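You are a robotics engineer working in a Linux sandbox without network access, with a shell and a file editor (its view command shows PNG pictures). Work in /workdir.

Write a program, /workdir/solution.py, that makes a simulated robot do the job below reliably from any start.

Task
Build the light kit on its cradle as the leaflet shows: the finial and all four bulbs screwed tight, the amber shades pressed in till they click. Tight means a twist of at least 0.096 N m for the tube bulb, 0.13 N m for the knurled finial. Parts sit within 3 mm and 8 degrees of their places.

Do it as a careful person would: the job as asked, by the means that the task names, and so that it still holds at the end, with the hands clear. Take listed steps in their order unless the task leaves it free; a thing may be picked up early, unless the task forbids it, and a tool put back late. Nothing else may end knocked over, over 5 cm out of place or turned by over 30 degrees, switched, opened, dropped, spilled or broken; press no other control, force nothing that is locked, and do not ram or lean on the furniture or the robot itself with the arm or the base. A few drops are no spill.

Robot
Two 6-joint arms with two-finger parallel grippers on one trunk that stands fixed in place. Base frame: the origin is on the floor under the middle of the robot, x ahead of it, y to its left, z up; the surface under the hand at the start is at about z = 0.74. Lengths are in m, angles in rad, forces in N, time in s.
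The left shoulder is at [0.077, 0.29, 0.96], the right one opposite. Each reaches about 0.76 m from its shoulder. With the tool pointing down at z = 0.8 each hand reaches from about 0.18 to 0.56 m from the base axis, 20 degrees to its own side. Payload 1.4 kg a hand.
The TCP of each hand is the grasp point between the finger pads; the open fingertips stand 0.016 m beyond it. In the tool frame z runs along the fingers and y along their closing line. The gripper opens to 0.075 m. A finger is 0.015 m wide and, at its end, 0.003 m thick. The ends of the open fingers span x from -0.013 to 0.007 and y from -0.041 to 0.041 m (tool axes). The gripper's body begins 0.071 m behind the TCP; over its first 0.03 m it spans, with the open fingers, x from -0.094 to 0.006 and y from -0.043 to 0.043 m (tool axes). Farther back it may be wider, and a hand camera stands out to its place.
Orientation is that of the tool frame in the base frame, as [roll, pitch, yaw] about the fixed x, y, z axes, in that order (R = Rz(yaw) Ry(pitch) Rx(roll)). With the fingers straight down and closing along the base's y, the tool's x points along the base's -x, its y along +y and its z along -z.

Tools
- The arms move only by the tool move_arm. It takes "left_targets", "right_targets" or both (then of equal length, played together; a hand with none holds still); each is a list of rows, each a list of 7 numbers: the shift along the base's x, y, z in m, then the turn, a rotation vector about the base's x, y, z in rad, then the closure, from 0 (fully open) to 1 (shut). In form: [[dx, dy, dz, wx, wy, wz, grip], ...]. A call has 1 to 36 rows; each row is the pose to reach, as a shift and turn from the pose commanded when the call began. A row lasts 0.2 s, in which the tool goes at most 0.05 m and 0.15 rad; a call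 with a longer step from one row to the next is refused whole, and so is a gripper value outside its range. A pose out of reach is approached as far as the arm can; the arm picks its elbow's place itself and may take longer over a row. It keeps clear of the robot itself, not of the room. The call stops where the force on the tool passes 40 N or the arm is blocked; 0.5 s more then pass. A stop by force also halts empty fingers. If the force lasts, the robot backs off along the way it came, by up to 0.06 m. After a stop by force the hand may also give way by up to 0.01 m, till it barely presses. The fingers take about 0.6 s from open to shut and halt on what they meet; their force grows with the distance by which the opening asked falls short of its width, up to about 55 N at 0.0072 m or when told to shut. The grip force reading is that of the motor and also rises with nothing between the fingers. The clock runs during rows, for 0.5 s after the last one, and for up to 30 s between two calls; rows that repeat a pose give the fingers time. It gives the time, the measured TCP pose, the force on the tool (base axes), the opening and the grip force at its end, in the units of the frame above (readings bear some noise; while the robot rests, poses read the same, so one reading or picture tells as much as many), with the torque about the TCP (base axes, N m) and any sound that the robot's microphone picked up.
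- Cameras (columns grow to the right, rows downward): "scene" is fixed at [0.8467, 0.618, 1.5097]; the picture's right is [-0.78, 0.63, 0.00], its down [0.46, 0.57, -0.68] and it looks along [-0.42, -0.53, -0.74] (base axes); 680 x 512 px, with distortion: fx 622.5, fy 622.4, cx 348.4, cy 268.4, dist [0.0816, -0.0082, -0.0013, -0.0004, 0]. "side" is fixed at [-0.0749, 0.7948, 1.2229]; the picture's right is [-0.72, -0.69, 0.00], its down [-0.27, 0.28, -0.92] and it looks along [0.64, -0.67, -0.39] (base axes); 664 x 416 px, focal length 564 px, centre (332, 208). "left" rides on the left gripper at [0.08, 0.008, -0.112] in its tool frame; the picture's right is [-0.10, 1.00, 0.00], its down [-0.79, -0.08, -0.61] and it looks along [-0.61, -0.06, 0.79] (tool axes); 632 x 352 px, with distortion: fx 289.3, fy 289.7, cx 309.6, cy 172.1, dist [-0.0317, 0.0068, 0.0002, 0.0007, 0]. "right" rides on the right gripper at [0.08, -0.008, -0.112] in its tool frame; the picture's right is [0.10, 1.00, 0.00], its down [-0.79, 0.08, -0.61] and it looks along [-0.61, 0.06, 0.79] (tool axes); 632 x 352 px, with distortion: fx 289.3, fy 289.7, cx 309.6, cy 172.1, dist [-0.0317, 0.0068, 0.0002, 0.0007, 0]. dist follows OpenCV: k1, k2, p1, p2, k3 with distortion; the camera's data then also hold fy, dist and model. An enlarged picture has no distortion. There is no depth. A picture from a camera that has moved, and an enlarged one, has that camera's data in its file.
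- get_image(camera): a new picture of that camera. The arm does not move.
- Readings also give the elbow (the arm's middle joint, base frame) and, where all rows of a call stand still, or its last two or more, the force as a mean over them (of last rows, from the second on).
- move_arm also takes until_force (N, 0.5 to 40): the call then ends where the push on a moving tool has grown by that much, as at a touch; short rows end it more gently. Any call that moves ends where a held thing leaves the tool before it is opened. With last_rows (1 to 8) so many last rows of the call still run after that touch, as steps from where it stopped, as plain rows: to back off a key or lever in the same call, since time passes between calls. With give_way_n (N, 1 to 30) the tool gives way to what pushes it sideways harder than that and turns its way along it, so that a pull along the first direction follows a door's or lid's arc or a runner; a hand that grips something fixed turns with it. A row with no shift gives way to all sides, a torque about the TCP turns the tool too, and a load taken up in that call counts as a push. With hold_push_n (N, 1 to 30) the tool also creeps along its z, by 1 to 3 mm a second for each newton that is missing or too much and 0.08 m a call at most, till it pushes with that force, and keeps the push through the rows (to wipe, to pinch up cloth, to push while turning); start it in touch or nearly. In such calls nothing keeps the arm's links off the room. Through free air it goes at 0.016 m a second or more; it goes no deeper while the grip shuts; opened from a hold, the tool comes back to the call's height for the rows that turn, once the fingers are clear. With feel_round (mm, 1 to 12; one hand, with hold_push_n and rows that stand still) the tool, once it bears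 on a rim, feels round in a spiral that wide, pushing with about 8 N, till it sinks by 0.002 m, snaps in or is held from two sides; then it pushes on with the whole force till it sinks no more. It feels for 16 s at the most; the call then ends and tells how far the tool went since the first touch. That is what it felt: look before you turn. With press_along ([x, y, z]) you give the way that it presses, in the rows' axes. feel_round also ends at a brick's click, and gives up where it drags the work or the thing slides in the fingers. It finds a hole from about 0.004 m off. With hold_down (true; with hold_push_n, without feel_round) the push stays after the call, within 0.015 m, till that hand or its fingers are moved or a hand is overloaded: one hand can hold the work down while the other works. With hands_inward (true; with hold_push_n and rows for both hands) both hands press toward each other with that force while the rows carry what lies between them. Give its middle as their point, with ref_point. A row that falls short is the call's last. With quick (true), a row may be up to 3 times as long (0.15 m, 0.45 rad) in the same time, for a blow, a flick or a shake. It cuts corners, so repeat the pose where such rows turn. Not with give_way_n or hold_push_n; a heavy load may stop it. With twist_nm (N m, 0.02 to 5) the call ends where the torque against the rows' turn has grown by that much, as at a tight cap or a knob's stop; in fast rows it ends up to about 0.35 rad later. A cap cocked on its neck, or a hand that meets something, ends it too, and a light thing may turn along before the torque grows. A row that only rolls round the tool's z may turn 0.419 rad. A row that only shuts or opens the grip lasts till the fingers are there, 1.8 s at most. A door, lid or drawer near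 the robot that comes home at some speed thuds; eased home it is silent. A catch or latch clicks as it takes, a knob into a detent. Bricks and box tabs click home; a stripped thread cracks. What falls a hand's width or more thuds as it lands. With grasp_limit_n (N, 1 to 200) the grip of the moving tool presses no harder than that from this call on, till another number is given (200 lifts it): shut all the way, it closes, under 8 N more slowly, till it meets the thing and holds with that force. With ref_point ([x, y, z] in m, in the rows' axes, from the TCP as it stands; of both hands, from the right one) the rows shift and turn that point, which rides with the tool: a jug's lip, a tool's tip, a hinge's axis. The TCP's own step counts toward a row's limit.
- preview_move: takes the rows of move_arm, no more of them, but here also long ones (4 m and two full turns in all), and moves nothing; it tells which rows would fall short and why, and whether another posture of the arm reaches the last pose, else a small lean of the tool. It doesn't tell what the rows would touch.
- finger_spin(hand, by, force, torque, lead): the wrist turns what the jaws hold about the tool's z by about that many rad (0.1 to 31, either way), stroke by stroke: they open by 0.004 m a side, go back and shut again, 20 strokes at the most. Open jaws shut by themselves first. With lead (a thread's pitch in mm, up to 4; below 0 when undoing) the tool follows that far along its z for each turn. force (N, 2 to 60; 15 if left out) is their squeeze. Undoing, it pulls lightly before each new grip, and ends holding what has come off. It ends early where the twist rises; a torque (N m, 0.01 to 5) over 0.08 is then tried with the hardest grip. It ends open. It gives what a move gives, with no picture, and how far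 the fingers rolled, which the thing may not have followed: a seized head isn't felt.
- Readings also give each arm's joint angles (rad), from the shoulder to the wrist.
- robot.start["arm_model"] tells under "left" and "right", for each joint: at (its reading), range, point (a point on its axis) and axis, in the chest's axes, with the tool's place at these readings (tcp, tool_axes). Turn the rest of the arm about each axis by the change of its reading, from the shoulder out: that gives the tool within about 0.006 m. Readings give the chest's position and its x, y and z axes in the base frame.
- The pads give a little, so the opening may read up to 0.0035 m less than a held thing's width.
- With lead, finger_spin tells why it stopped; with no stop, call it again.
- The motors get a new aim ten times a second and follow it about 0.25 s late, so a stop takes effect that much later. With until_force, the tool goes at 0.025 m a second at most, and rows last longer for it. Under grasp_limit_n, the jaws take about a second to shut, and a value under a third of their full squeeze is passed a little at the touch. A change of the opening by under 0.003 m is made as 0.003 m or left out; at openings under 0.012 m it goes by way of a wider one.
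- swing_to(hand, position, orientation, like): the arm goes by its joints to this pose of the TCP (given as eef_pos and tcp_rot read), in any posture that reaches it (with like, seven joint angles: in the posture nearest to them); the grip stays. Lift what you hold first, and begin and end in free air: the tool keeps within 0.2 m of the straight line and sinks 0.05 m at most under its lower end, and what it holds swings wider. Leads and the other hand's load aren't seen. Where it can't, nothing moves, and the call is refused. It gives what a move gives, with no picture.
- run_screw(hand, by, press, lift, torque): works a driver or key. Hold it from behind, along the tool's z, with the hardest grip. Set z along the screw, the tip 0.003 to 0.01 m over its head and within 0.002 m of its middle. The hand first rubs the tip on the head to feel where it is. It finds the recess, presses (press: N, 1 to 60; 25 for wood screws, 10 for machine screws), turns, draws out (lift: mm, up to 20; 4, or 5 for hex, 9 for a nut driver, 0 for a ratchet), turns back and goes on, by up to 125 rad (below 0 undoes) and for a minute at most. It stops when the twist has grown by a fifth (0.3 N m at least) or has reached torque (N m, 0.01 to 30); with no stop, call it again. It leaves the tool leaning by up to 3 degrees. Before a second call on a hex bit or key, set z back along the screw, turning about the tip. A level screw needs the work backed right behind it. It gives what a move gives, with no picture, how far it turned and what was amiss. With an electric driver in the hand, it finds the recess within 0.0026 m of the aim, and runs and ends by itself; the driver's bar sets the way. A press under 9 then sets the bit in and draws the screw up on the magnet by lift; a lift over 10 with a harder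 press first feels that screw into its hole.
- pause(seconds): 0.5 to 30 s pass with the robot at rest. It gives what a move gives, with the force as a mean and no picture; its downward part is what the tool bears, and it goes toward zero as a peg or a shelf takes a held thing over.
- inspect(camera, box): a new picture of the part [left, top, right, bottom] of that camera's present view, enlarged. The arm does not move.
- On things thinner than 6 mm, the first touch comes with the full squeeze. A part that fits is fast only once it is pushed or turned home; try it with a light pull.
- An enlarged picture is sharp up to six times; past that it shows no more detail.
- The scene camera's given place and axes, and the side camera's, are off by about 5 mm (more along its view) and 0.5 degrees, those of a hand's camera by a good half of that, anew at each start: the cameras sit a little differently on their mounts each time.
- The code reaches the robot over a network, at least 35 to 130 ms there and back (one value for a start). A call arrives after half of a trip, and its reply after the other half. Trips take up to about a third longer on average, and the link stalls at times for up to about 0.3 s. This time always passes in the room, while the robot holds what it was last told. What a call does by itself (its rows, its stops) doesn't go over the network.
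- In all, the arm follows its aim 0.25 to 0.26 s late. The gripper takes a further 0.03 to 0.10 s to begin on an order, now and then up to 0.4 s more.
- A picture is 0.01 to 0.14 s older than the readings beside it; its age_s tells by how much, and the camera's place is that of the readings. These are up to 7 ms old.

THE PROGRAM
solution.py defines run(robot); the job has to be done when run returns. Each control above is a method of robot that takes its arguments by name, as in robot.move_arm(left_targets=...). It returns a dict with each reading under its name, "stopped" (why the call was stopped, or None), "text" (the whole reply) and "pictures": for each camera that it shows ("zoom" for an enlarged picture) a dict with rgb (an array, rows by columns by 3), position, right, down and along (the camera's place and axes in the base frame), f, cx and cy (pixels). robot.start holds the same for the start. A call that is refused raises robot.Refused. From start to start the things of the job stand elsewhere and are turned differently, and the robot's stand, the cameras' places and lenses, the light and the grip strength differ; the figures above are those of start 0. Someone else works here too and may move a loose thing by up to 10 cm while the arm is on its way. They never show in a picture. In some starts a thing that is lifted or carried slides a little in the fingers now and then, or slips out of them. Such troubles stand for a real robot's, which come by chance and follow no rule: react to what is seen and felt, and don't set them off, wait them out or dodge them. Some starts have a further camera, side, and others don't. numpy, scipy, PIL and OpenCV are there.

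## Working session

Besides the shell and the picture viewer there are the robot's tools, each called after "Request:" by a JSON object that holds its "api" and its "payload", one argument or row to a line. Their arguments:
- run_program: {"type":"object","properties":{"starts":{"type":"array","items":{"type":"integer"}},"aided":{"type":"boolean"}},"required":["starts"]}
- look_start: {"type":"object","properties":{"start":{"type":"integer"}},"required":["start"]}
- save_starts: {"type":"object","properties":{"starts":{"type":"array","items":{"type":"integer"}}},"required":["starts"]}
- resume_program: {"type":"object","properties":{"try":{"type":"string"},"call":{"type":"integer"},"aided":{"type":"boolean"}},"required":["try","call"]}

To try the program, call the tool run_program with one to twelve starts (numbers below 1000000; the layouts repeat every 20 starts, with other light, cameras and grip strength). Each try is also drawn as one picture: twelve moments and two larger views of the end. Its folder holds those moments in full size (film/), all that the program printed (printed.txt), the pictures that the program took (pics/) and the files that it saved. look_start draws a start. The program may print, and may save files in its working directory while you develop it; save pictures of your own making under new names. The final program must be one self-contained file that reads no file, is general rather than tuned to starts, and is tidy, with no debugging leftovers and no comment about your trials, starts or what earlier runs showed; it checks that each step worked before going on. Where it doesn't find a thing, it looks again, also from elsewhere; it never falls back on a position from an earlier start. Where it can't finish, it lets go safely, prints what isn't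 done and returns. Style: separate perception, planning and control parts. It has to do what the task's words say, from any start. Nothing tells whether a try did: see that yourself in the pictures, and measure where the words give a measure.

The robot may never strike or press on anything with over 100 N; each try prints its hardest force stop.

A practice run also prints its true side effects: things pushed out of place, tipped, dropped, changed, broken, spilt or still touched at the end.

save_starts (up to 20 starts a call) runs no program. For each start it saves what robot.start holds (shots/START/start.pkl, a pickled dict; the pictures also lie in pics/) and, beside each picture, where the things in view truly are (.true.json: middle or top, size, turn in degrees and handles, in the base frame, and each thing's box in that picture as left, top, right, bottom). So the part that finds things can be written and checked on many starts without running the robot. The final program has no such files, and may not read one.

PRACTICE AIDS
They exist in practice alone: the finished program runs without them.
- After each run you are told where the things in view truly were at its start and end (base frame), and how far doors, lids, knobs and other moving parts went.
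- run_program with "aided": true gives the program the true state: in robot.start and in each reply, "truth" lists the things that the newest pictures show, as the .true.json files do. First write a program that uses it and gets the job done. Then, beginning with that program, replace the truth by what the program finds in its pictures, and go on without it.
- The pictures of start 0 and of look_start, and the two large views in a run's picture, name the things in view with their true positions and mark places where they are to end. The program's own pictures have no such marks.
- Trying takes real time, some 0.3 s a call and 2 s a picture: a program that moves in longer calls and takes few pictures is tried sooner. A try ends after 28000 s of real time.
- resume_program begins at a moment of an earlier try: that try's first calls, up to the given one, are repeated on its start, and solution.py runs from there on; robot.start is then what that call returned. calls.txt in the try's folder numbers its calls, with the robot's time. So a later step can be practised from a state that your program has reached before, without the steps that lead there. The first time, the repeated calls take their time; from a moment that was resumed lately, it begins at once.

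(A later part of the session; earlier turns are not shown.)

```bash
cd /workdir && cat dev/s3_vision.py
```

```text
# ============================================================================
# Perception: pictures and outlines
# ============================================================================


class View:
    """One picture with its lens; `pose` is that of the camera (x right, y down, z along)."""

    def __init__(self, picture):
        self.rgb = np.asarray(picture["rgb"], np.float32)
        self.smooth = cv2.GaussianBlur(self.rgb, (0, 0), 0.8)
        self.size = np.array(self.rgb.shape[1::-1])
        self.f = np.array([picture["f"], picture.get("fy") or picture["f"]])
        self.centre = np.array([picture["cx"], picture["cy"]]) - 0.5
        dist = picture.get("dist")
        self.dist = np.zeros(5) if dist is None else np.asarray(dist, float)
        axes = np.array([picture["right"], picture["down"], picture["along"]], float).T
        self.pose = pose(nearest_rotation(axes), picture["position"])

    @property
    def eye(self):
        return self.pose[:3, 3]

    def local(self, points):
        return (points - self.eye) @ self.pose[:3, :3]

    def project(self, points):
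        """Pixels of points; what lies behind or far beside the camera falls far outside."""
        p = self.local(np.asarray(points))
        x, y = np.clip(p[..., 0] / np.maximum(p[..., 2], 1e-6), -2, 2), np.clip(p[..., 1] / np.maximum(p[..., 2], 1e-6), -2, 2)
        k1, k2, p1, p2, k3 = self.dist
        r2 = x * x + y * y
        scale = 1 + r2 * (k1 + r2 * (k2 + r2 * k3))
        return np.stack([x * scale + 2 * p1 * x * y + p2 * (r2 + 2 * x * x),
                         y * scale + 2 * p2 * x * y + p1 * (r2 + 2 * y * y)], -1) * self.f + self.centre

    def rays(self, pixels):
        flat = ((np.asarray(pixels, float) - self.centre) / self.f).reshape(-1, 1, 2)
        if self.dist.any():
            flat = cv2.undistortPoints(flat, np.eye(3), self.dist)
        return unit(np.c_[flat[:, 0], np.ones(len(flat))]) @ self.pose[:3, :3].T

    def inside(self, pixels, margin=3):
        return ((pixels > margin) & (pixels < self.size - 1 - margin)).all(-1)

    def colours(self, pixels):
        """Interpolated colours at an array of pixels (rows x columns x 2)."""
        return cv2.remap(self.smooth, pixels.astype(np.float32), None, cv2.INTER_LINEAR,
                         borderMode=cv2.BORDER_REPLICATE)

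    def pull(self, points, normals):
        """How many pixels each point goes along its picture normal per metre along the base's axes."""
        base = self.project(points)
        return np.stack([((self.project(points + 1e-5 * axis) - base) * normals).sum(1) / 1e-5
                         for axis in np.eye(3)], 1)


class Solid:
    """A shape at a pose."""

    def __init__(self, kind, at):
        self.kind, self.shape, self.pose = kind, SHAPES[kind], at

    @property
    def foot(self):
        return self.pose[:3, 3]

    @property
    def axis(self):
        return self.pose[:3, 2]

    @property
    def middle(self):
        return self.foot + self.axis * self.shape.height / 2

    @property
    def bound(self):
        return np.hypot(self.shape.radius, self.shape.height / 2)

    @property
    def points(self):
        """Points on the rings of its profile."""
        around = np.arange(16) * np.pi / 8
        return carry(self.pose, np.vstack([np.c_[r * np.cos(around), r * np.sin(around), z + 0 * around]
                                           for r, z in zip(self.shape.r, self.shape.z)]))

    def contour(self, view, spacing):
        """Outline points and tangents, about `spacing` pixels apart."""
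        step = spacing * norm(self.middle - view.eye) / view.f[0]
        points, tangents = self.shape.contour(carry(inv(self.pose), view.eye), step)
        return carry(self.pose, points), tangents @ self.pose[:3, :3].T

    def trace(self, eye, rays):
        """Where rays enter the solid: their indices, distances (per band) and the colours met first."""
        to_middle = self.middle - eye
        near = np.flatnonzero(to_middle @ to_middle - np.maximum(rays @ to_middle, 0) ** 2 < self.bound ** 2)
        start, ways = carry(inv(self.pose), eye), rays[near] @ self.pose[:3, :3]
        t = self.shape.crossings(start, ways)
        hit = np.isfinite(t).any(1)
        near, ways, t = near[hit], ways[hit], t[hit]
        band = t.argmin(1)
        outward = unit((start + ways * t.min(1)[:, None]) * (1, 1, 0))
        normal = self.shape.normal[band]
        facing_up = normal[:, 0] * (outward @ self.pose[2, :3]) + normal[:, 1] * self.pose[2, 2]
        return near, t, self.shape.paint[band] * (0.62 + 0.38 * facing_up)[:, None]


class Board:
    """The blue board that carries the cradle; its pose is that of the kit."""
    kind = "board"

    def __init__(self, at):
        self.pose = at

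    def contour(self, view, spacing):
        points, tangents = [], []
        for a, b in zip(BOARD, np.roll(BOARD, -1, axis=0)):
            share = np.linspace(0.02, 0.98, int(norm(b - a) / 0.012))[:, None]
            points.append(np.c_[a + share * (b - a), 0 * share])
            tangents.append(np.tile(np.r_[unit(b - a), 0], (len(share), 1)))
        return carry(self.pose, np.vstack(points)), np.vstack(tangents) @ self.pose[:3, :3].T

    def covers(self, points, margin=0.0):
        local = carry(inv(self.pose), points)[..., :2]
        return ((local > BOARD.min(0) - margin) & (local < BOARD.max(0) + margin)).all(-1)


def paint_rays(eye, rays, solids, board):
    """Distance to the first opaque solid, the colour to expect and whether that colour is known."""
    t = (board.pose[2, 3] - eye[2]) / np.minimum(rays[:, 2], -1e-6)
    ground = eye + rays * t[:, None]
    colour = np.where(board.covers(ground)[:, None], COLOURS["board"], COLOURS["table"])
    known, depth = board.covers(ground, 0.02), np.full(len(rays), np.inf)
    for solid in sorted(solids, key=lambda s: s.shape.clear):
        index, t, paint = solid.trace(eye, rays)
        if solid.shape.clear:
            kept = 0.5 ** (t < depth[index, None]).sum(1)[:, None]
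            colour[index] = colour[index] * kept + (paint + COLOURS["amber"]) / 2 * (1 - kept)
        else:
            front = t.min(1, initial=np.inf) < depth[index]
            index = index[front]
            depth[index], colour[index], known[index] = t[front].min(1, initial=np.inf), paint[front], True
    return depth, colour, known


def hand_cover(tool, opening, margin=1.5 * MM):
    """A function that tells which points a hand at pose `tool` hides from a view."""
    blocks = [PALM_BLOCK] + [on_finger(b, side, opening) for b in FINGER_BLOCKS for side in (-1, 1)]
    faces = [ConvexHull(block).equations for block in blocks]

    def hidden(view, points):
        eye, points = carry(inv(tool), view.eye), carry(inv(tool), points)
        covered = np.zeros(len(points), bool)
        for face in faces:
            outside, rate = face[:, :3] @ eye + face[:, 3] - margin, (points - eye) @ face[:, :3].T
            t = -outside / np.where(rate == 0, 1e-12, rate)
            covered |= np.where(rate < 0, t, 0).max(1) < np.where(rate >= 0, t, 1).min(1).clip(max=1)
        return covered

    return hidden


@dataclass
class Outline:
    """Visible edge points of some bodies in one view."""
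    owner: np.ndarray       # index of the body
    points: np.ndarray
    pixels: np.ndarray
    normals: np.ndarray     # in the picture
    before: np.ndarray      # expected colour on the side from which the normal comes
    step: np.ndarray        # expected change of colour along the normal
    known: np.ndarray       # whether that change can be foreseen

    def __getitem__(self, keep):
        return Outline(*(value[keep] for value in vars(self).values()))

    def __len__(self):
        return len(self.owner)


def predict_outline(view, bodies, solids, board, hidden=None, spacing=6.0, margin=3):
    """The edges of `bodies` that neither `solids` nor the function `hidden` cover up."""
    owner, points, tangents = [np.zeros(0, int)], [np.zeros((0, 3))], [np.zeros((0, 3))]
    tags = [np.zeros(0)]  # DEV
    for index, body in enumerate(bodies):
        if isinstance(body, Solid):
            reach = 1.5 * body.bound * view.f[0] / max(view.local(body.middle)[2], 0.01)
            if not view.inside(view.project(body.middle), margin - reach):
                continue
        p, t = body.contour(view, spacing)
        owner.append(np.full(len(p), index))
        points.append(p)
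        tangents.append(t)
        tags.append(body.shape.last if isinstance(body, Solid) else np.zeros(len(p)))  # DEV
    owner, points, tangents = np.concatenate(owner), np.vstack(points), np.vstack(tangents)
    pixels = view.project(points)
    along = (view.project(points + 1e-4 * tangents) - pixels) * norm(points - view.eye)[:, None] / (1e-4 * view.f[0])
    keep = view.inside(pixels, margin) & (norm(along) > 0.15)
    if hidden is not None:
        keep[keep] = ~hidden(view, points[keep])
    owner, points, pixels, normals = owner[keep], points[keep], pixels[keep], unit(along[keep])[:, ::-1] * (1, -1)
    if not len(owner):
        return Outline(owner, points, pixels, normals, points, points, owner > 0)
    rays = view.rays(np.vstack([pixels, pixels - 1.5 * normals, pixels + 1.5 * normals]))
    depth, colour, known = (x.reshape(3, len(owner), *x.shape[1:]) for x in paint_rays(view.eye, rays, solids, board))
    outline = Outline(owner, points, pixels, normals, colour[1], colour[2] - colour[1], known[1] & known[2])
    good = (depth[0] > norm(points - view.eye) - 2 * MM) & (norm(outline.step) > 35)
    predict_outline.tags = np.concatenate(tags)[keep][good]  # DEV
    return outline[good]


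def finger_outline(view, tool, opening):
    """The straight edges of the dark fingers of a hand at pose `tool`."""
    points, tangents, within = [], [], []
    for side, (index, count) in itertools.product((-1, 1), enumerate((12, 14, 16 * (opening > 0.04), 3))):
        a, b, inner = carry(tool, on_finger(FINGER_EDGES[index], side, opening))
        points += list(np.linspace(a, b, count))
        tangents += [unit(b - a)] * count
        within += [inner] * count
    points, count = np.array(points), len(points)
    pixels = view.project(points)
    normals = unit(view.project(points + 1e-4 * np.array(tangents)) - pixels)[:, ::-1] * (1, -1)
    normals *= np.sign(((pixels - view.project(within)) * normals).sum(1))[:, None]
    outline = Outline(np.zeros(count, int), points, pixels, normals, *np.ones((2, count, 3)), np.ones(count, bool))
    return outline[view.inside(pixels)]


def edge_strength(view, outline, reach):
    """How like the expected edge the picture is at whole-pixel offsets -reach..reach along the normals."""
    offsets = np.arange(-reach - 1, reach + 2)
    line = outline.pixels[:, None] + offsets[:, None] * outline.normals[:, None]
    side = 1.5 * (outline.normals[:, ::-1] * (-1, 1))[:, None]
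    colours = (view.colours(line - side) + view.colours(line) + view.colours(line + side)) / 3
    change = (colours[:, 2:] - colours[:, :-2]) / 2
    signed = (change * unit(outline.step)[:, None]).sum(2)
    return np.where(outline.known[:, None], signed - 0.5 * np.sqrt(np.maximum(norm(change) ** 2 - signed ** 2, 0)),
                    0.7 * norm(change))


def find_edges(view, outline, reach):
    """Offset along the normal to the best edge within each point's reach, and a weight from 0 (none) to 1."""
    widest = int(np.ceil(reach.max()))
    strength = edge_strength(view, outline, widest + 1)
    before, here, after = strength[:, :-2], strength[:, 1:-1], strength[:, 2:]
    offsets = np.arange(-widest, widest + 1)
    share = np.abs(offsets) / np.ceil(reach)[:, None]
    merit = ((here >= before) & (here > after) & (share <= 1)) * np.sqrt(np.maximum(here, 0)) * np.exp(-share ** 2)
    best = np.arange(len(outline)), merit.argmax(1)
    a, b, c = before[best], here[best], after[best]
    offset = offsets[best[1]] + np.clip(0.5 * (a - c) / np.minimum(a - 2 * b + c, -1e-6), -0.5, 0.5)
    return offset, np.clip((b - 2.5) / 6, 0, 1) * (merit[best] > 0)


def best_shift(view, outline, doubt):
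    """The shift in the picture that lays the outline best on edges; `doubt` is the shift's covariance in pixels."""
    gx, gy = (cv2.Sobel(view.smooth, cv2.CV_32F, *d, scale=1 / 8) for d in ((1, 0), (0, 1)))
    reach = int(min(3 * np.sqrt(doubt.diagonal().max()) + 2, 0.25 * view.size[0]))
    stride = max(1, reach // 25)
    pad = ((reach, reach), (reach, reach), (0, 0))
    gx, gy = (np.pad(cv2.blur(g, (stride + 1, stride + 1)) * (stride + 1) ** 0.5, pad) for g in (gx, gy))
    total = 0
    for k in np.linspace(0, len(outline) - 1, min(len(outline), 500)).astype(int):
        u, v = np.round(outline.pixels[k]).astype(int)
        window = np.s_[v:v + 2 * reach + 1:stride, u:u + 2 * reach + 1:stride]
        change = gx[window] * outline.normals[k, 0] + gy[window] * outline.normals[k, 1]
        total = total + np.clip(change @ unit(outline.step[k]) if outline.known[k] else 0.5 * norm(change), -4, 8)
    shifts = np.stack(np.meshgrid(*[np.arange(-reach, reach + 1, stride)] * 2), -1).reshape(-1, 2)
    unlikely = ((shifts @ np.linalg.inv(doubt + np.eye(2) * stride ** 2)) * shifts).sum(1)
    return shifts[np.argmax(total.ravel() * np.exp(-unlikely / 30))]


def open_parts(view, solids, board, hidden):
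    """A picture that is 1 where neither the solids nor the function `hidden` fill the view, else 0."""
    pixels = np.stack(np.meshgrid(*(np.arange(0, size, 2) for size in view.size)), -1)
    rays = view.rays(pixels.reshape(-1, 2))
    filled = np.isfinite(paint_rays(view.eye, rays, solids, board)[0]) | hidden(view, view.eye + 0.25 * rays)
    coarse = cv2.erode(1 - filled.reshape(pixels.shape[:2]).astype(np.float32), np.ones((3, 3)))
    return cv2.resize(coarse, view.size.tolist())


def likeness(view, outline, motions, blur, mask=None):
    """How like the outline the picture is, up to 1, after each of a stack of motions.

    Colours are compared `blur` pixels to either side of it, and only where `mask` is 1.
    """
    if not len(outline):
        return np.zeros(len(motions))
    pixels = view.project(carry(motions, outline.points))
    before, after = (view.colours(pixels + side * blur * outline.normals) for side in (-1, 1))
    signed, size = ((after - before) * unit(outline.step)).sum(2), norm(after - before)
    tint = np.log((before + after + 40) / (2 * outline.before + outline.step + 40))
    shade = tint.mean(2)
    alike = np.exp(-(shade / 0.7) ** 2 - (norm(tint - shade[..., None]) / 0.45) ** 2)
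    merit = np.where(outline.known, (2 * signed - size) * np.where(2 * signed > size, alike, 1), 0.5 * size) / (size + 20)
    seen = view.inside(pixels) * 1.0
    if mask is not None:
        seen *= cv2.remap(mask, pixels.astype(np.float32), None, cv2.INTER_NEAREST)
    return (np.maximum(merit, -0.3) * seen).sum(1) / (0.7 * seen.sum(1) + 0.3 * len(outline) + 10)


def grid(low, high, step):
    """Spots on the ground that fill a rectangle."""
    x, y = (np.arange(a + step / 2, b, step) for a, b in zip(low, high))
    return np.stack(np.meshgrid(x, y, 0.0), -1).reshape(-1, 3)


def shifts_within(reach, step):
    """A stack of level shifts."""
    return pose(p=grid([-reach - step / 2] * 2, [reach + step / 2] * 2, step))


def scan(view, mask, kind, low, high, board=None):
    """Spots within a rectangle, and how well the view shows a thing of some kind standing at each.

    Without `board`, the thing is taken to stand on a board wherever it is.
    """
    tile = 0.06
    spots, scores, offsets = [], [], grid([-tile / 2] * 2, [tile / 2] * 2, 2.5 * MM)
    for centre in grid(low, np.add(high, tile / 2), tile):
        solid, under = Solid(kind, pose(p=centre)), board or Board(pose(p=centre))
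        shifts = offsets + np.where(under.covers(centre + offsets), 0, TABLE)[:, None] * UP
        outline = predict_outline(view, [solid], [solid], under, spacing=3.0, margin=-40)
        outline.known[:] = True
        spots.append(centre + shifts)
        scores.append(likeness(view, outline, pose(p=shifts), 1.5, mask))
    return np.vstack(spots), np.concatenate(scores)
```

```bash
cd /workdir && cat dev/s4_belief.py
```

```text
# ============================================================================
# Perception: what the program believes about the kit, the parts and the arms
# ============================================================================
# All poses from here on are in the kit's frame, in which the board's top is z = 0.


def spread(shift_mm, turn_degrees):
    """Standard deviations of a pose; each argument is one number or three."""
    return np.r_[np.broadcast_to(shift_mm, 3) * MM, np.broadcast_to(turn_degrees, 3) * DEG]


class Belief:
    """The joint covariance of small corrections to a set of frames."""

    def __init__(self):
        self.frames, self.cov = [], np.zeros((0, 0))

    def enrol(self, frame, sigma):
        self.frames.append(frame)
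        self.cov = block_diag(self.cov, np.diag(np.square(sigma)))
        return np.arange(len(self.cov) - len(sigma), len(self.cov))

    def fade(self, slot, sigma, kept=0.0):
        """Forgets all but the share `kept` of what is known about some corrections."""
        self.cov[slot] *= kept
        self.cov[:, slot] *= kept
        self.loosen(slot, sigma * np.sqrt(1 - kept ** 2))

    def loosen(self, slot, sigma):
        self.cov[slot, slot] += np.square(sigma)

    def refresh(self):
        for frame in self.frames:
            frame.refresh()

    def correct(self, step):
        for frame in self.frames:
            frame.correct(step[frame.slot])
            frame.refresh()


class Frame:
    """An uncertain pose within a parent frame; its corrections turn it about the point `pivot`."""

    def __init__(self, belief, parent, local, sigma, pivot=(0, 0, 0)):
        self.belief, self.parent, self.local, self.pivot = belief, parent, local, pivot
        self.slot = belief.enrol(self, sigma)
        self.refresh()

    @property
    def above(self):
        return np.eye(4) if self.parent is None else self.parent.pose

    def refresh(self):
        self.pose = self.above @ self.local

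    def correct(self, step):
        self.local = shifted(hinge(carry(self.local, self.pivot), step[3:]) @ self.local, step[:3])

    def own_twists(self):
        return twist_map(self.above[:3, :3], carry(self.pose, self.pivot))

    def twists(self):
        """How the frame moves with each of the belief's corrections."""
        result = np.zeros((6, len(self.belief.cov))) if self.parent is None else self.parent.twists()
        result[:, self.slot] = self.own_twists()
        return result

    def put(self, at, sigma, parent=None, pivot=(0, 0, 0)):
        """Starts afresh from the pose `at`."""
        self.parent, self.pivot = parent, pivot
        self.local = inv(self.above) @ at
        self.belief.fade(self.slot, sigma)
        self.belief.refresh()


class Thing(Frame, Solid):
    """A solid whose pose is estimated. `support` is the share of its outline that the last look confirmed."""

    def __init__(self, belief, kind, at, sigma):
        Solid.__init__(self, kind, at)
        Frame.__init__(self, belief, None, at, sigma)
        self.support, self.mounted = np.nan, False


class BoardFrame(Frame, Board):
    """The board, which may lie a little off its usual place under the kit."""


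class Joints(Frame):
    """The tool's pose as the motors read it, corrected for each joint's offset, sag, play and drift."""
    PLAY = 0.004
    DRIFT = np.array([1.0, 1.0, 1.0, 2.0, 2.0, 2.0]) * 0.001
    SAG = np.array([0, 0, 0, 0.012, 0.025, 0])

    def __init__(self, belief, parent, linkage):
        self.linkage, self.angles, self.slack = linkage, linkage.rest, np.zeros(6)
        self.reading, self.terms = linkage.home, np.zeros((4, 6))
        self.terms[1] = self.SAG
        self.factors = np.array([np.ones(6), linkage.loads(self.angles), self.slack, np.ones(6)])
        sigma = np.r_[np.full(6, 0.025), 0.002 + self.SAG / 2, np.full(6, 0.002), self.DRIFT]
        super().__init__(belief, parent, linkage.home, sigma)

    @property
    def errors(self):
        return (self.factors * self.terms).sum(0)

    def read(self, angles, reading):
        travel, self.angles, self.reading = angles - self.angles, angles, reading
        self.slack = np.clip(self.slack + 2 * travel / self.PLAY, -1, 1)
        self.factors[1:3] = self.linkage.loads(angles), self.slack
        kept = 0.97 * np.exp(-np.abs(travel).sum())
        self.terms[3] *= kept
        self.belief.fade(self.slot[-6:], self.DRIFT, kept)
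        self.belief.refresh()

    def refresh(self):
        true, self.points, self.axes = self.linkage.forward(self.angles + self.errors)
        self.local = true @ inv(self.linkage.forward(self.angles)[0]) @ self.reading
        super().refresh()

    def correct(self, step):
        self.terms += step.reshape(4, 6)

    def own_twists(self):
        screws = twist_map(self.above[:3, :3], self.above[:3, 3]) @ np.c_[np.cross(self.points, self.axes), self.axes].T
        return np.hstack([screws * factor for factor in self.factors])


def read_tool(reply, name):
    return pose(Rotation.from_euler("xyz", reply[name + "_tcp_rot"]).as_matrix(), reply[name + "_eef_pos"])


class Arm:
    """Where an arm's fingers and its camera truly are."""

    def __init__(self, belief, base, name, start):
        chest = pose(nearest_rotation(np.array(start["chest axes"]).T), start["chest position"])
        self.name, self.linkage = name, Linkage(start["arm_model"][name], chest)
        self.given_mount = inv(read_tool(start, name)) @ View(start["pictures"][name]).pose
        self.foot = Frame(belief, base, np.eye(4), spread(5, 0.9), self.linkage.points[0])
        self.joints = Joints(belief, self.foot, self.linkage)
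        self.tool = Frame(belief, self.joints, np.eye(4), spread(3, 2.5))
        self.camera = Frame(belief, self.tool, self.given_mount, spread(4, 0.3))
        self.read(start)

    def read(self, reply):
        self.opening = reply[self.name + "_grip_width"]
        self.joints.read(np.array(reply[self.name + "_joint angles"])[Linkage.JOINTS], read_tool(reply, self.name))

    def read_view(self, view):
        self.joints.read(self.joints.angles, view.pose @ inv(self.given_mount))

    @property
    def shoulder(self):
        return carry(self.foot.pose, self.linkage.points[0])

    def angles_for(self, tools):
        """The joint readings at a stack of true tool poses, leaving out sag; and the elbow's bend."""
        angles, bend = self.linkage.inverse(inv(self.foot.pose) @ tools @ inv(self.tool.local))
        return angles - self.joints.terms[0], bend - self.joints.terms[0, 2]

    def commands_for(self, tools, forces):
        """The poses to command so that the soft arm stands at true tool poses while forces act on the tool."""
        offsets, sag = self.joints.terms[:2]
        commands = []
        for tool, force, angles in zip(tools, forces, self.angles_for(tools)[0]):
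            give = sag * self.linkage.loads(angles) + \
                (sag + 1 / Linkage.STIFFNESS) * self.linkage.torques(angles, force @ self.foot.pose[:3, :3])
            error = self.linkage.forward(angles + offsets)[0] @ inv(self.linkage.forward(angles - give)[0])
            commands.append(inv(self.foot.pose @ error) @ tool @ inv(self.tool.local))
        return commands


@dataclass
class Sight:
    """A view, the frame of its camera, some bodies, and a function that predicts their outline in it."""
    view: View
    camera: Frame
    bodies: list
    predict: callable


def match_outline(sight, cov, narrowing):
    """Finds the edges near one sight's outline.

    Gives, for each body seen: the body, its twists against the camera, the information
    matrix and vector about that twist, and how well each of its points was confirmed.
    """
    view = sight.view
    view.pose = sight.camera.pose
    outline = sight.predict(view)
    if not len(outline):
        return []
    pull = view.pull(outline.points, outline.normals)
    lever, f = np.c_[pull, np.cross(outline.points, pull)], view.f[0]
    twists = {k: sight.bodies[k].twists() - sight.camera.twists() for k in np.unique(outline.owner)}
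    doubt = np.zeros(len(outline))
    for k, twist in twists.items():
        own = outline.owner == k
        doubt[own] = np.sqrt(((lever[own] @ (twist @ cov @ twist.T)) * lever[own]).sum(1))
    tolerance = 1 + 0.2 * MM * norm(pull)
    reach = np.maximum(np.minimum(3 * doubt, 0.048 * f) * narrowing, 2 * tolerance)
    offset, weight = find_edges(view, outline, np.minimum(reach, 16))
    confirmed = np.minimum(2 * weight, 1) * (np.abs(offset) < reach / 2)
    weight = 0.4 * weight * (reach <= 16) / (1 + (4 * offset / reach) ** 2)
    matches = []
    for k, twist in twists.items():
        own = outline.owner == k
        weighted = lever[own].T * weight[own] * np.clip(5 * confirmed[own].mean() - 0.75, 0, 1)
        middle = outline.points[own].mean(0)
        misfit = twist_map(np.eye(3), middle) @ np.c_[np.diag(spread(0.12, 0.2)), np.r_[0.003 * (middle - view.eye), 0, 0, 0]]
        soften = np.linalg.inv(np.eye(6) + weighted @ lever[own] @ misfit @ misfit.T)
        matches.append((sight.bodies[k], twist, soften @ weighted @ lever[own], soften @ weighted @ offset[own],
                        confirmed[own]))
    return matches


def fit(belief, sights, rounds=8):
    """Corrects the belief till the outlines lie on the pictures' edges; tells how well each body was confirmed."""
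    prior, total = np.linalg.inv(belief.cov), np.zeros(len(belief.cov))
    for narrowing in np.geomspace(1, 0.1, rounds):
        information, vector, confirmed = prior.copy(), -prior @ total, {}
        for sight in sights:
            for body, twist, matrix, pull, marks in match_outline(sight, belief.cov, narrowing):
                used = np.flatnonzero(twist.any(0))
                information[np.ix_(used, used)] += twist[:, used].T @ matrix @ twist[:, used]
                vector += twist.T @ pull
                confirmed[body] = np.r_[confirmed.get(body, []), marks]
        step = np.linalg.solve(information, vector)
        belief.correct(step)
        total += step
    cov = np.linalg.inv(information)
    belief.cov = (cov + cov.T) / 2
    return confirmed


def snap(belief, sight):
    """Where the outline's place in the picture is too uncertain for `fit`, moves it as a whole onto the best edges.

    The sight's first body stands for all of them.
    """
    view = sight.view
    view.pose = sight.camera.pose
    outline = sight.predict(view)
    if len(outline) < 15:
        return
    point = outline.points[norm(outline.pixels - outline.pixels.mean(0)).argmin()]
    pull = view.pull(np.array([point, point]), np.eye(2))
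    lever = np.c_[pull, np.cross(point, pull)] @ (sight.bodies[0].twists() - sight.camera.twists())
    doubt = lever @ belief.cov @ lever.T
    if np.trace(doubt) > 3 ** 2:
        belief.correct(belief.cov @ lever.T @ np.linalg.solve(doubt + np.eye(2), best_shift(view, outline, doubt)))


KIT = [("body", 0 * UP), ("stud", 0 * UP)] + [("socket", spot) for spot in SOCKET_SPOTS]
PARTS = dict(cap=1, neck=1, finial=1, cup=4, sleeve=4, bulb=4, shade=4)


class Scene:
    """The kit, its parts and the two arms, kept up to date from readings and pictures."""
    FIXED = spread(0.05, 0.05)
    AHEAD = np.array([0.5, 0, 0.74 - TABLE])    # the frame's origin in the base frame, till the kit is found

    def __init__(self, robot):
        self.robot, self.belief = robot, Belief()
        self.base = Frame(self.belief, None, pose(p=-self.AHEAD), self.FIXED)
        self.arms = {name: Arm(self.belief, self.base, name, robot.start) for name in ("left", "right")}
        self.board = BoardFrame(self.belief, None, np.eye(4), spread((0.5, 0.5, 0.05), (0.02, 0.02, 0.1)))
        self.things = []

    def add(self, kind, at, sigma):
        self.things.append(Thing(self.belief, kind, at, sigma))
        return self.things[-1]

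    def without(self, part):
        return [thing for thing in self.things if thing is not part]

    def missing(self):
        """The kinds of which not all parts are accounted for."""
        return [kind for kind, count in PARTS.items() if sum(thing.kind == kind for thing in self.things) < count]

    def read(self, reply):
        for arm in self.arms.values():
            arm.read(reply)

    def hidden(self, view, points):
        return np.any([hand_cover(arm.tool.pose, arm.opening)(view, points) for arm in self.arms.values()], 0)

    def picture(self, arm, box=None):
        reply = self.robot.get_image(camera=arm.name) if box is None else \
            self.robot.inspect(camera=arm.name, box=[int(side) for side in box])
        view = View(next(iter(reply["pictures"].values())))
        view.call = self.robot.calls  # DEV
        arm.read_view(view)
        view.pose = arm.camera.pose
        return view

    def close_up(self, arm, view, points):
        """An enlarged picture of the part of `view` that shows some points."""
        pixels = view.project(points)
        half = np.clip((np.ptp(pixels, axis=0) / view.size).max() * 0.7, 0.1, 0.5) * view.size
        middle = np.clip((pixels.min(0) + pixels.max(0)) / 2, half, view.size - half)
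        return self.picture(arm, np.r_[middle - half, middle + half])

    def sight(self, arm, view, bodies):
        return Sight(view, arm.camera, bodies,
                     lambda seen: predict_outline(seen, bodies, self.things, self.board, self.hidden))

    def rate(self, view, solid, motions, others):
        """How like a solid the view is after each of a stack of small motions."""
        outline = predict_outline(view, [solid], others + [solid], self.board, self.hidden, spacing=4.0)
        return likeness(view, outline, motions, max(1.5, 0.8 * MM * view.f[0] / norm(solid.middle - view.eye)))

    def look(self, arm, part=None, motions=None):
        """Fits everything to a new picture, and to an enlarged one of a part, which may have made one of `motions`."""
        views = [self.picture(arm)]
        snap(self.belief, self.sight(arm, views[0], [self.board] + self.things))
        views[0].pose = arm.camera.pose
        if motions is not None:
            scores = self.rate(views[0], part, motions, self.without(part))
            slight = norm(carry(motions, part.points) - part.points).max(1) < 1.5 * MM
            DEV.sought(part, scores, slight, motions)  # DEV
            if scores.max() > 1.2 * scores[slight].max() + 0.04:
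                part.put(motions[scores.argmax()] @ part.pose, spread(1.2, 1.5), part.parent, part.pivot)
        if part is not None:
            views.append(self.close_up(arm, views[0], part.points))
        sights = [self.sight(arm, view, [self.board] + self.things) for view in views]
        confirmed = fit(self.belief, sights)
        for thing in self.things:
            marks = confirmed.get(thing, [])
            thing.support = np.mean(marks) if len(marks) >= 15 else np.nan
        DEV.looked(self, arm, sights, confirmed)  # DEV
        views[0].pose = arm.camera.pose
        return views[0]

    def look_at_standing(self, arm, part):
        """Looks at a loose part, which may have been nudged; tells whether it is there."""
        self.belief.loosen(part.slot, spread((0.5, 0.5, 0.1), 0.1))
        self.look(arm, part, shifts_within(8 * MM, MM))
        return part.support > 0.3

    def look_at_mounted(self, arm, part):
        """Looks at a part on the kit, which may sit higher or lower than thought."""
        self.look(arm, part, pose(p=np.outer(np.arange(-8, 30, 0.5) * MM, UP)))

    def look_at_held(self, arm, part):
        """Looks at a part between the fingers, which may have slid or tipped there; tells whether it is there."""
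        tool = arm.tool.pose
        self.belief.loosen(part.slot, spread((0.4, 0.1, 0.4), (0.1, 0.6, 0.1)))
        self.look(arm, part, np.array([hinge(tool[:3, 3], tool[:3, 1] * tilt * DEG) @ pose(p=-part.axis * slide * MM)
                                       for tilt in range(-18, 19, 2) for slide in range(-6, 33)]))
        return part.support > 0.25

    def look_at_fingers(self, arm):
        """Finds out more about where the hand's camera sits against its fingers."""
        view = self.picture(arm)
        tips = carry(arm.tool.pose, np.array([(0, -45, 16), (0, 45, 16), (-35, 0, -24)]) * MM)
        sights = [Sight(seen, arm.camera, [arm.tool], lambda v: finger_outline(v, arm.tool.pose, arm.opening))
                  for seen in (view, self.close_up(arm, view, tips))]
        fit(self.belief, sights)

    def find_kit(self, arm):
        """Looks for the kit and, if it is in view, makes its frame that of the scene."""
        view = self.picture(arm)
        mask = open_parts(view, [], self.board, self.hidden)
        spots, scores = scan(view, mask, "body", (-0.25, -0.6), (0.3, 0.6))
        best, kit, shifts = 0, None, shifts_within(6 * MM, 2 * MM)
        for yaw in np.arange(-45, 45, 1.5) * DEG:
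            guess = pose(turn(yaw * UP), spots[scores.argmax()])
            solids = [Solid(kind, guess @ pose(p=spot)) for kind, spot in KIT]
            fits = likeness(view, predict_outline(view, solids, solids, Board(guess), spacing=4.0), shifts, 2.0, mask)
            if fits.max() > best:
                best, kit = fits.max(), shifts[fits.argmax()] @ guess
        DEV.say('kit', scores.max(), best, kit[:3, 3] + self.AHEAD, rotvec(kit[:3, :3]) / DEG)  # DEV
        if best < 0.15:
            return False
        self.base.put(inv(kit) @ self.base.pose, spread((25, 25, 8), (0.3, 0.3, 4)), pivot=kit[:3, 3] + self.AHEAD)
        kit_things = [self.add(kind, pose(p=spot), self.FIXED) for kind, spot in KIT]
        self.look(arm)
        self.look(arm, kit_things[0])
        if np.nanmean([0] + [thing.support for thing in kit_things]) > 0.3:
            return True
        self.things = []
        self.base.put(pose(p=-self.AHEAD), self.FIXED)
        return False

    def has_room(self, kind, spot, margin):
        """Whether a part could stand on a spot without touching anything else on the ground."""
        return all(norm((thing.foot - spot)[:2]) > thing.shape.r[:2].max() + SHAPES[kind].r[:2].max() + margin
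                   for thing in self.things if thing.foot[2] < 0.01 and (thing.kind, kind) != ("holder", "bulb"))

    def confirm(self, arm, view, kind, spot):
        """Takes an enlarged picture of a spot; if a part of some kind stands there, adds it to the scene."""
        guess, shifts = Solid(kind, pose(p=spot)), shifts_within(4 * MM, 0.5 * MM)
        seen = self.close_up(arm, view, guess.points)
        scores = self.rate(seen, guess, shifts, self.things)
        DEV.confirmed(seen, guess, shifts, scores)  # DEV
        if scores.max() < 0.22:
            return None
        at = shifts[scores.argmax()] @ guess.pose
        if kind == "bulb" and self.has_room("holder", spot, 0):
            self.add("holder", at, spread((3, 3, 0.1), 0.1))
        return self.add(kind, at, spread((3, 3, 2 if kind in ("bulb", "finial") else 0.1), 0.1))

    def discover(self, arm):
        """Adds the missing parts that stand in the camera's view, on the board or near it."""
        view = self.look(arm)
        mask = open_parts(view, self.things, self.board, self.hidden)
        maps = {kind: scan(view, mask, kind, BOARD.min(0) - 0.1, BOARD.max(0) + 0.1, self.board)
                for kind in self.missing()}
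        refuted = 0
        while refuted < 6 and self.missing():
            kind = max(self.missing(), key=lambda k: maps[k][1].max())
            spots, scores = maps[kind]
            spot = spots[scores.argmax()]
            if scores.max() < 0.1:
                break
            DEV.coarse = scores.max()  # DEV
            scores[norm(spots - spot) < 1.2 * SHAPES[kind].radius] = 0
            if not self.has_room(kind, spot, -3 * MM):
                continue
            if self.confirm(arm, view, kind, spot):
                mask *= open_parts(view, self.things[-1:], self.board, self.hidden)
                for other, (places, ratings) in maps.items():
                    some = np.flatnonzero(ratings > 0.1)
                    u, v = np.clip(view.project(places[some] + UP * SHAPES[other].height / 2), 0, view.size - 1).astype(int).T
                    ratings[some] *= 0.3 + 0.7 * mask[v, u]
            else:
                refuted += 1
        self.look(arm)
```

```bash
cd /workdir && cat dev/s5_plan.py dev/s6_control.py
```

```text
# ============================================================================
# Planning
# ============================================================================


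@dataclass
class Grip:
    """How a kind of part is held."""
    heights: tuple      # mm above its foot at which the pads may meet it, the best first
    floor: float        # mm above its foot under which the fingers stay
    force: float        # N


GRIPS = dict(cap=Grip((5,), 1.5, 20), neck=Grip((13,), 3, 18), finial=Grip((9,), 1.5, 60), cup=Grip((8,), 1.5, 18),
             sleeve=Grip((24,), 12, 15), bulb=Grip((46,), 25, 20), shade=Grip((78, 65), 30, 45))
FINGER_ROOM = 7 * MM
THREADS = dict(finial=(1.33 * MM, 0.13), bulb=(2.55 * MM, 0.096))     # pitch, and the twist in N m that is tight


@dataclass
class Place:
    """Where a part belongs."""
    name: str
    kind: str
    foot: np.ndarray        # of the part when it is home
    rest: float             # height at which its foot comes to rest, before it is screwed or pressed home
    entries: np.ndarray     # heights at which its foot has to go over or into something
    part: Thing = None      # the part that sits there

    def at(self, height):
        return np.r_[self.foot[:2], height]


def leaflet():
    """The places in the order in which they are filled; far sockets first, since the hand reaches over the near ones."""
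    centre = {"": 0 * UP}
    sockets = dict(zip(("far right ", "far left ", "near right ", "near left "), SOCKET_SPOTS))
    return [Place(name + kind, kind, spot + UP * home * MM, rest * MM, np.array(entries) * MM)
            for kind, spots, home, rest, entries in (
                ("cap", centre, 52, 52, [97.5]), ("neck", centre, 66, 66, [97.5]), ("finial", centre, 88, 95.5, [97.5]),
                ("cup", sockets, 46, 46, [83.8]), ("sleeve", sockets, 48.2, 48.2, [83.8]),
                ("bulb", sockets, 69, 76.2, [83.8]), ("shade", sockets, 48, 49.2, [146, 59]))
            for name, spot in spots.items()]


def grasp_pose(kind, height, yaw, lean):
    """The tool's pose about an upright part whose foot is at the origin."""
    axes = hand_axes(yaw, lean)
    tip_drop = (16 * np.cos(lean) + 7 * abs(np.sin(lean))) * MM
    along_pad = max(0.0, (GRIPS[kind].floor * MM + tip_drop - height) / np.cos(lean))
    return pose(axes, UP * height - axes[..., 2] * along_pad)


def open_width(kind):
    return min(2 * (SHAPES[kind].radius + FINGER_ROOM), 0.075)


def wire_points(corners, spacing):
    """Points along the lines between all pairs of corners."""
    return np.vstack([np.linspace(a, b, 2 + int(norm(b - a) / spacing)) for a, b in itertools.combinations(corners, 2)])


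def hand_points(opening):
    """Points that stand for the hand, its camera and the wrist, in tool axes."""
    fingers = [wire_points(on_finger(block, side, opening), spacing * MM)
               for block, spacing in zip(FINGER_BLOCKS, (6, 15)) for side in (-1, 1)]
    camera = np.array(list(itertools.product((66, 102), (-24, 24), (-134, -98)))) * MM
    stick = np.array(list(itertools.product((-10, 70), (-14, 14), (-108,)))) * MM
    rail = np.array(list(itertools.product((-80, 7), (-70, 70), (-70,)))) * MM
    return np.vstack(fingers + [wire_points(corners, 12 * MM) for corners in (camera, stick, rail)])


class Relief:
    """How high things stand over each spot of the table, with their sides pushed out by a margin."""
    CORNER, CELLS = np.array([-0.55, -0.85]), (900, 1700)

    def __init__(self, solids, margin):
        x, y = (self.CORNER[k] + np.arange(self.CELLS[k]) * MM for k in (0, 1))
        self.top = np.full(self.CELLS, TABLE, np.float32)
        (near, right), (far, left) = BOARD.min(0) - margin, BOARD.max(0) + margin
        self.top[np.ix_((x > near) & (x < far), (y > right) & (y < left))] = 0
        self.top[:, (y < right - 0.04) | (y > left + 0.08)] = 0.04
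        leaflet = x - (BOARD[:, 0].max() + 0.015 - margin)
        self.top = np.maximum(self.top, np.where(leaflet > 0, np.minimum(0.02 + 2.5 * leaflet, 0.3), TABLE)[:, None],
                              dtype=np.float32)
        discs = []
        for solid in solids:
            r, z = solid.shape.r, solid.shape.z
            share = np.linspace(0, len(r) - 1, 1 + (len(r) - 1) * (1 if solid.axis[2] > 0.99 else 6))
            for radius, height in zip(*(np.interp(share, np.arange(len(r)), values) for values in (r, z))):
                centre = solid.foot + solid.axis * height
                discs.append((centre[2] + radius * norm(solid.axis[:2]), *centre[:2], radius + margin))
        for top, *centre, radius in sorted(discs):
            cv2.circle(self.top, self.cell(np.array(centre))[::-1].tolist(), round(radius / MM), top, -1)

    def cell(self, spots):
        return np.clip(np.round((spots - self.CORNER) / MM).astype(int), 0, np.array(self.CELLS) - 1)

    def headroom(self, tools, points):
        """How far each of a stack of tool poses could sink before one of its points met something."""
        placed = carry(tools, points)
        cell = self.cell(placed[..., :2])
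        return (placed[..., 2] - self.top[cell[..., 0], cell[..., 1]]).min(-1)


def joint_room(arm, tools):
    """How far, in rad, the arm stays from its limits and from a stretched elbow at each of a stack of poses."""
    angles, bend = arm.angles_for(tools)
    low, high = arm.linkage.range.T
    return np.minimum(np.minimum(angles - low, high - angles).min(1), (bend - 0.4) / 2)


YAWS = np.arange(-160, 161, 5) * DEG
LEANS = np.arange(0, 56, 5) * DEG


class Site:
    """A spot at which a part is taken or set down, with what stands round it."""

    def __init__(self, kind, foot, rise, solids):
        """`rise` is how far the hand has to go up to get clear of the spot."""
        self.kind, self.foot, self.rise = kind, foot, rise
        solids = solids + [Solid(kind, pose(p=foot))]
        self.tight, self.wide = Relief(solids, 3 * MM), Relief(solids, 10 * MM)
        self.points = hand_points(open_width(kind))
        self.bulk = self.points[self.points[:, 2] < -0.045]
        self.costs = functools.cache(self.costs)

    def costs(self, arm, height, lean):
        """What it costs to work here at each of YAWS; inf where the hand doesn't fit or the arm doesn't reach."""
        tools = shifted(grasp_pose(self.kind, height, YAWS, lean), self.foot)
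        room = np.minimum(joint_room(arm, tools), joint_room(arm, shifted(tools, UP * self.rise)))
        cost = np.full(len(YAWS), np.inf)
        ok = np.flatnonzero(room > 0.08)
        if len(ok):
            tools, outward = tools[ok], self.foot - arm.shoulder
            fits = (self.tight.headroom(tools, self.points) > 0.5 * MM) & (self.tight.headroom(tools, self.bulk) > 4 * MM)
            cramped = np.clip(1 - self.wide.headroom(tools, self.bulk) / (10 * MM), 0, 1)
            cost[ok] = np.where(fits, cramped + 5 * np.maximum(0.25 - room[ok], 0)
                                + 0.3 * (YAWS[ok] - np.arctan2(outward[1], outward[0])) ** 2, np.inf)
        return cost


def widest_sweep(costs):
    """The ends, as yaws, of the longest run of yaws that can all be used."""
    runs = [list(run) for usable, run in itertools.groupby(range(len(YAWS)), lambda k: costs[k] < np.inf) if usable]
    run = max(runs, key=len, default=[0])
    return YAWS[run[0]], YAWS[run[-1]]


@dataclass
class Transfer:
    """How one arm takes a part and sets it down."""
    cost: float
    arm: Arm
    height: float
    lean: float
    take_yaw: float
    put_yaw: float
    sweep: tuple


def plan_transfer(arm, source, target, screwed=False):
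    """The best way for an arm to bring a part from one site to another, or None."""
    best = None
    for (rank, height), lean in itertools.product(enumerate(GRIPS[source.kind].heights), LEANS):
        put = target.costs(arm, height * MM, lean)
        if put.min() == np.inf:
            continue
        take, sweep = source.costs(arm, height * MM, lean), widest_sweep(put)
        cost = take.min() + put.min() + 0.3 * rank + 1.5 * lean ** 2
        if screwed:
            cost += 1.5 / (sweep[1] - sweep[0]) if sweep[1] - sweep[0] > 35 * DEG else np.inf
        if cost < (best.cost if best else np.inf):
            best = Transfer(cost, arm, height * MM, lean, YAWS[take.argmin()], YAWS[put.argmin()], sweep)
    return best


def standing_site(scene, part):
    return Site(part.kind, part.foot, 0.06, scene.without(part))


def plan_supply(scene, place, active):
    """Which loose part to bring where next to fill a place: the part, the place it goes to, and the transfer.

    If no arm can bring one all the way, a part goes to a spot on the board from which the other arm can.
    """
    parts = [thing for thing in scene.things if thing.kind == place.kind and not thing.mounted]
    parts = [part for part in parts if norm((part.foot - place.foot)[:2]) < 0.03] or parts
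    screwed, others = place.kind in THREADS, scene.without(parts[0]) if len(parts) == 1 else scene.things
    target = Site(place.kind, place.at(place.rest), place.entries[0] - place.rest + 0.02, others)
    sources = {part: standing_site(scene, part) for part in parts}
    options = []
    for part, arm in itertools.product(parts, scene.arms.values()):
        if plan := plan_transfer(arm, sources[part], target, screwed):
            options.append((plan.cost + 0.3 * (arm is not active) - 3 * norm(part.foot - arm.shoulder), part, plan))
    if options:
        _, part, plan = min(options, key=lambda option: option[0])
        return part, place, plan
    midway = np.mean([arm.shoulder for arm in scene.arms.values()], 0) + (0.35, 0, 0)
    spots = [spot for spot in grid(BOARD.min(0) + 0.03, BOARD.max(0) - 0.03, 0.015) if scene.has_room(place.kind, spot, 0.016)]
    for spot in sorted(spots, key=lambda s: norm(s - midway))[:60]:
        between_site = Site(place.kind, spot, 0.06, scene.things)
        for part, (first, second) in itertools.product(parts, itertools.permutations(scene.arms.values())):
            onward = plan_transfer(second, between_site, target, screwed)
            if onward and (plan := plan_transfer(first, sources[part], between_site)):
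                options.append((plan.cost + onward.cost, part, plan, spot))
        if len(options) >= 8:
            break
    if not options:
        return None
    _, part, plan, spot = min(options, key=lambda option: option[0])
    return part, Place("spot on the board", place.kind, spot, 0.0, np.zeros(1)), plan


def yaw_of(tool):
    return np.arctan2(-tool[0, 1], tool[1, 1])


def blend(start, goal, shares):
    """Poses between two others; the yaw never passes through the backward direction."""
    yaws = yaw_of(start), yaw_of(goal)
    a, b = (turn(-yaw * UP) @ T[:3, :3] for yaw, T in zip(yaws, (start, goal)))
    shares = np.asarray(shares)[:, None]
    axes = turn((yaws[0] + shares * (yaws[1] - yaws[0])) * UP) @ turn(shares * rotvec(b @ a.T)) @ a
    return pose(axes, start[:3, 3] + shares * (goal[:3, 3] - start[:3, 3]))


def plan_route(start, goal, points, solids):
    """Poses that lead straight up from `start`, in a low arch over everything, and straight down to `goal`."""
    shares = np.linspace(0, 1, 60)
    route = blend(start, goal, shares)
    needed = route[:, 2, 3] + np.maximum(25 * MM - Relief(solids, 15 * MM).headroom(route, points), 0)
    corners = np.vstack([np.c_[shares, needed], (0.5, -10)])
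    arch = np.sort(ConvexHull(corners).vertices)[:-1]
    route[:, 2, 3] = np.interp(shares, *corners[arch].T)
    return np.concatenate([[start], route, [goal]])


def pace(route, speed, turning):
    """Poses along a route, one for each row: at most `speed` m and `turning` rad apart, slower at its ends."""
    steps = np.array([gap(a, b) for a, b in zip(route, route[1:])])
    clock = np.r_[0, np.cumsum(np.maximum(norm(steps[:, :3]) / speed, norm(steps[:, 3:]) / turning) + 1e-9)]
    rows = np.arange(int(np.ceil(clock[-1] + 1.5 * min(clock[-1] / 2, 1) ** 2)))
    pushes = np.minimum(np.minimum(rows + 1.5, rows[::-1] + 1.5) / 3, 1)
    times = np.cumsum(pushes) / pushes.sum() * clock[-1]
    index = np.minimum(np.searchsorted(clock, times) - 1, len(steps) - 1)
    return np.array([moved(route[k], steps[k] * (t - clock[k]) / (clock[k + 1] - clock[k])) for k, t in zip(index, times)])


def viewpoint(arm, spot, swing=0.0):
    """A pose, high over everything, from which the hand's camera sees a spot on the ground; or None."""
    outward = spot - arm.shoulder
    for back, lean in itertools.product((0, 0.05, 0.1, 0.2), LEANS[:6]):
        axes = hand_axes(np.arctan2(outward[1], outward[0]) + swing, lean)
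        place = spot - axes @ (-0.07, 0, 0.22) - back * unit(outward * (1, 1, 0))
        tool = pose(axes, np.r_[place[:2], 0.21])
        if joint_room(arm, tool[None])[0] > 0.1:
            return tool
    return None


# ============================================================================
# Control
# ============================================================================


class Setback(Exception):
    """A step went wrong in a way that another attempt may mend."""


class Hand:
    """Moves one hand to true poses in the kit's frame."""
    FREE = np.zeros(3)

    def __init__(self, robot, scene, name):
        self.robot, self.scene, self.name, self.arm = robot, scene, name, scene.arms[name]
        self.closure, self.reply = 0.0, robot.start
        self.part = None                # what it carries
        self.load = self.FREE           # the force on the tool for which the present command allows
        self.shortfall = np.zeros(6)    # how much further it was told to go than it went

    @property
    def pose(self):
        return self.arm.tool.pose

    @property
    def twist(self):
        """The torque, in N m, with which the hand turns something clockwise as seen from above."""
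        return self.reply[self.name + "_ft_torque"][2]

    @property
    def heard(self):
        return str(self.reply.get("heard", ""))

    def send(self, shifts, **options):
        """Plays rows of six numbers with the present grip; tells why they were stopped, or None."""
        rows, before = [[*map(float, shift), self.closure] for shift in shifts], self.arm.joints.reading
        self.reply = self.robot.move_arm(**{self.name + "_targets": rows}, **options)
        self.scene.read(self.reply)
        self.shortfall = self.shortfall + shifts[-1] - gap(before, self.arm.joints.reading)
        stop = self.reply["stopped"]
        DEV.moved(self, rows, options)  # DEV
        if stop:
            self.load, self.shortfall = self.FREE, np.zeros(6)
        if self.part and ("left the tool" in (stop or "") or self.arm.opening < self.part.shape.radius / 2):
            raise Setback(f"the {self.part.kind} left the fingers")
        return stop

    def follow(self, poses, loads=None, **options):
        """Goes through poses, one a row, bearing a force at each; tells why it was stopped, or None."""
        loads = np.broadcast_to(self.FREE if loads is None else loads, (len(poses), 3))
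        commands = self.arm.commands_for(np.concatenate([[self.pose], poses]), np.vstack([self.load, loads]))
        self.load = loads[-1]
        for first in range(0, len(poses), 36):
            stop = self.send([gap(commands[first], T) for T in commands[first + 1:first + 37]], **options)
            if stop:
                return stop
        return None

    def glide(self, goal, **options):
        """Goes straight to a pose."""
        return self.follow(pace([self.pose, goal], 0.015, 0.1), **options)

    def travel(self, goal):
        """Goes to a pose over everything that stands in between."""
        points = hand_points(self.arm.opening)
        if self.part:
            points = np.vstack([points, carry(inv(self.pose), self.part.points)])
        stop = self.follow(pace(plan_route(self.pose, goal, points, self.scene.without(self.part)), 0.03, 0.12))
        if stop:
            raise Setback(f"the {self.name} hand was {stop}")

    def settle(self, goal, sideways, upward):
        """Corrects the soft arm's place till it is near enough to a pose; fails if something is in its way."""
        self.shortfall = np.zeros(6)
        for _ in range(6):
            error = gap(self.pose, goal)
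            if norm(error[:2]) < sideways and abs(error[2]) < upward and norm(error[3:]) < 1 * DEG:
                return
            if norm(self.shortfall[:3]) > 30 * MM:
                break
            self.glide(goal)
        error = gap(self.pose, goal)
        DEV.say('unsettled', error * 1000, self.shortfall * 1000)  # DEV
        if norm(error[:2]) > sideways + 2 * MM or abs(error[2]) > upward + 3 * MM:
            self.ease()
            raise Setback(f"the {self.name} hand doesn't get to its place")

    def ease(self):
        """Takes back the part of its last commands that the hand couldn't follow."""
        rows = 1 + int(max(norm(self.shortfall[:3]) / 0.03, norm(self.shortfall[3:]) / 0.1))
        self.send(np.outer(np.arange(1, rows + 1) / rows, -self.shortfall))
        self.shortfall = np.zeros(6)

    def lower(self, goal):
        """Goes down to a pose, or till the hand meets something."""
        for _ in range(4):
            height, self.shortfall = self.pose[2, 3], np.zeros(6)
            if not self.glide(goal, until_force=4) and self.shortfall[2] < -3 * MM:
                self.shortfall *= (0, 0, 0.7, 0, 0, 0)
                self.ease()
            if self.pose[2, 3] < goal[2, 3] + 7 * MM or self.pose[2, 3] > height - MM:
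                return

    def press(self, force):
        """Pushes down on what it holds, up to a force in N, and lets up again, without leaving its place.

        The push leans a little with the fingers, which spares the soft wrist.
        """
        outward = unit((self.pose[:3, 3] - self.arm.shoulder) * (1, 1, 0))
        way = UP - 0.45 * (self.pose[:3, 2] @ outward) * outward
        levels = np.arange(force, 0, -0.5)
        commands = self.arm.commands_for(np.array([self.pose] * len(levels)), np.outer(levels, way))
        peak = next(level for level, T in zip(levels, commands) if norm(gap(commands[-1], T)[:3]) < 0.19)
        shares = np.r_[np.linspace(0, 1, 16)[1:], 1, np.linspace(1, 0, 12)]
        DEV.say('press', peak)  # DEV
        self.follow(np.array([self.pose] * len(shares)), np.outer(shares * peak, way))

    def set_opening(self, width):
        """Sets the opening for the next move."""
        self.closure = float(np.clip(1 - width / 0.075, 0, 1))

    def open(self, width):
        self.part = None
        self.set_opening(width)
        self.send(np.zeros((1, 6)))

    def squeeze(self, force):
        self.closure = 1.0
        self.send(np.zeros((1, 6)), grasp_limit_n=force)
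```

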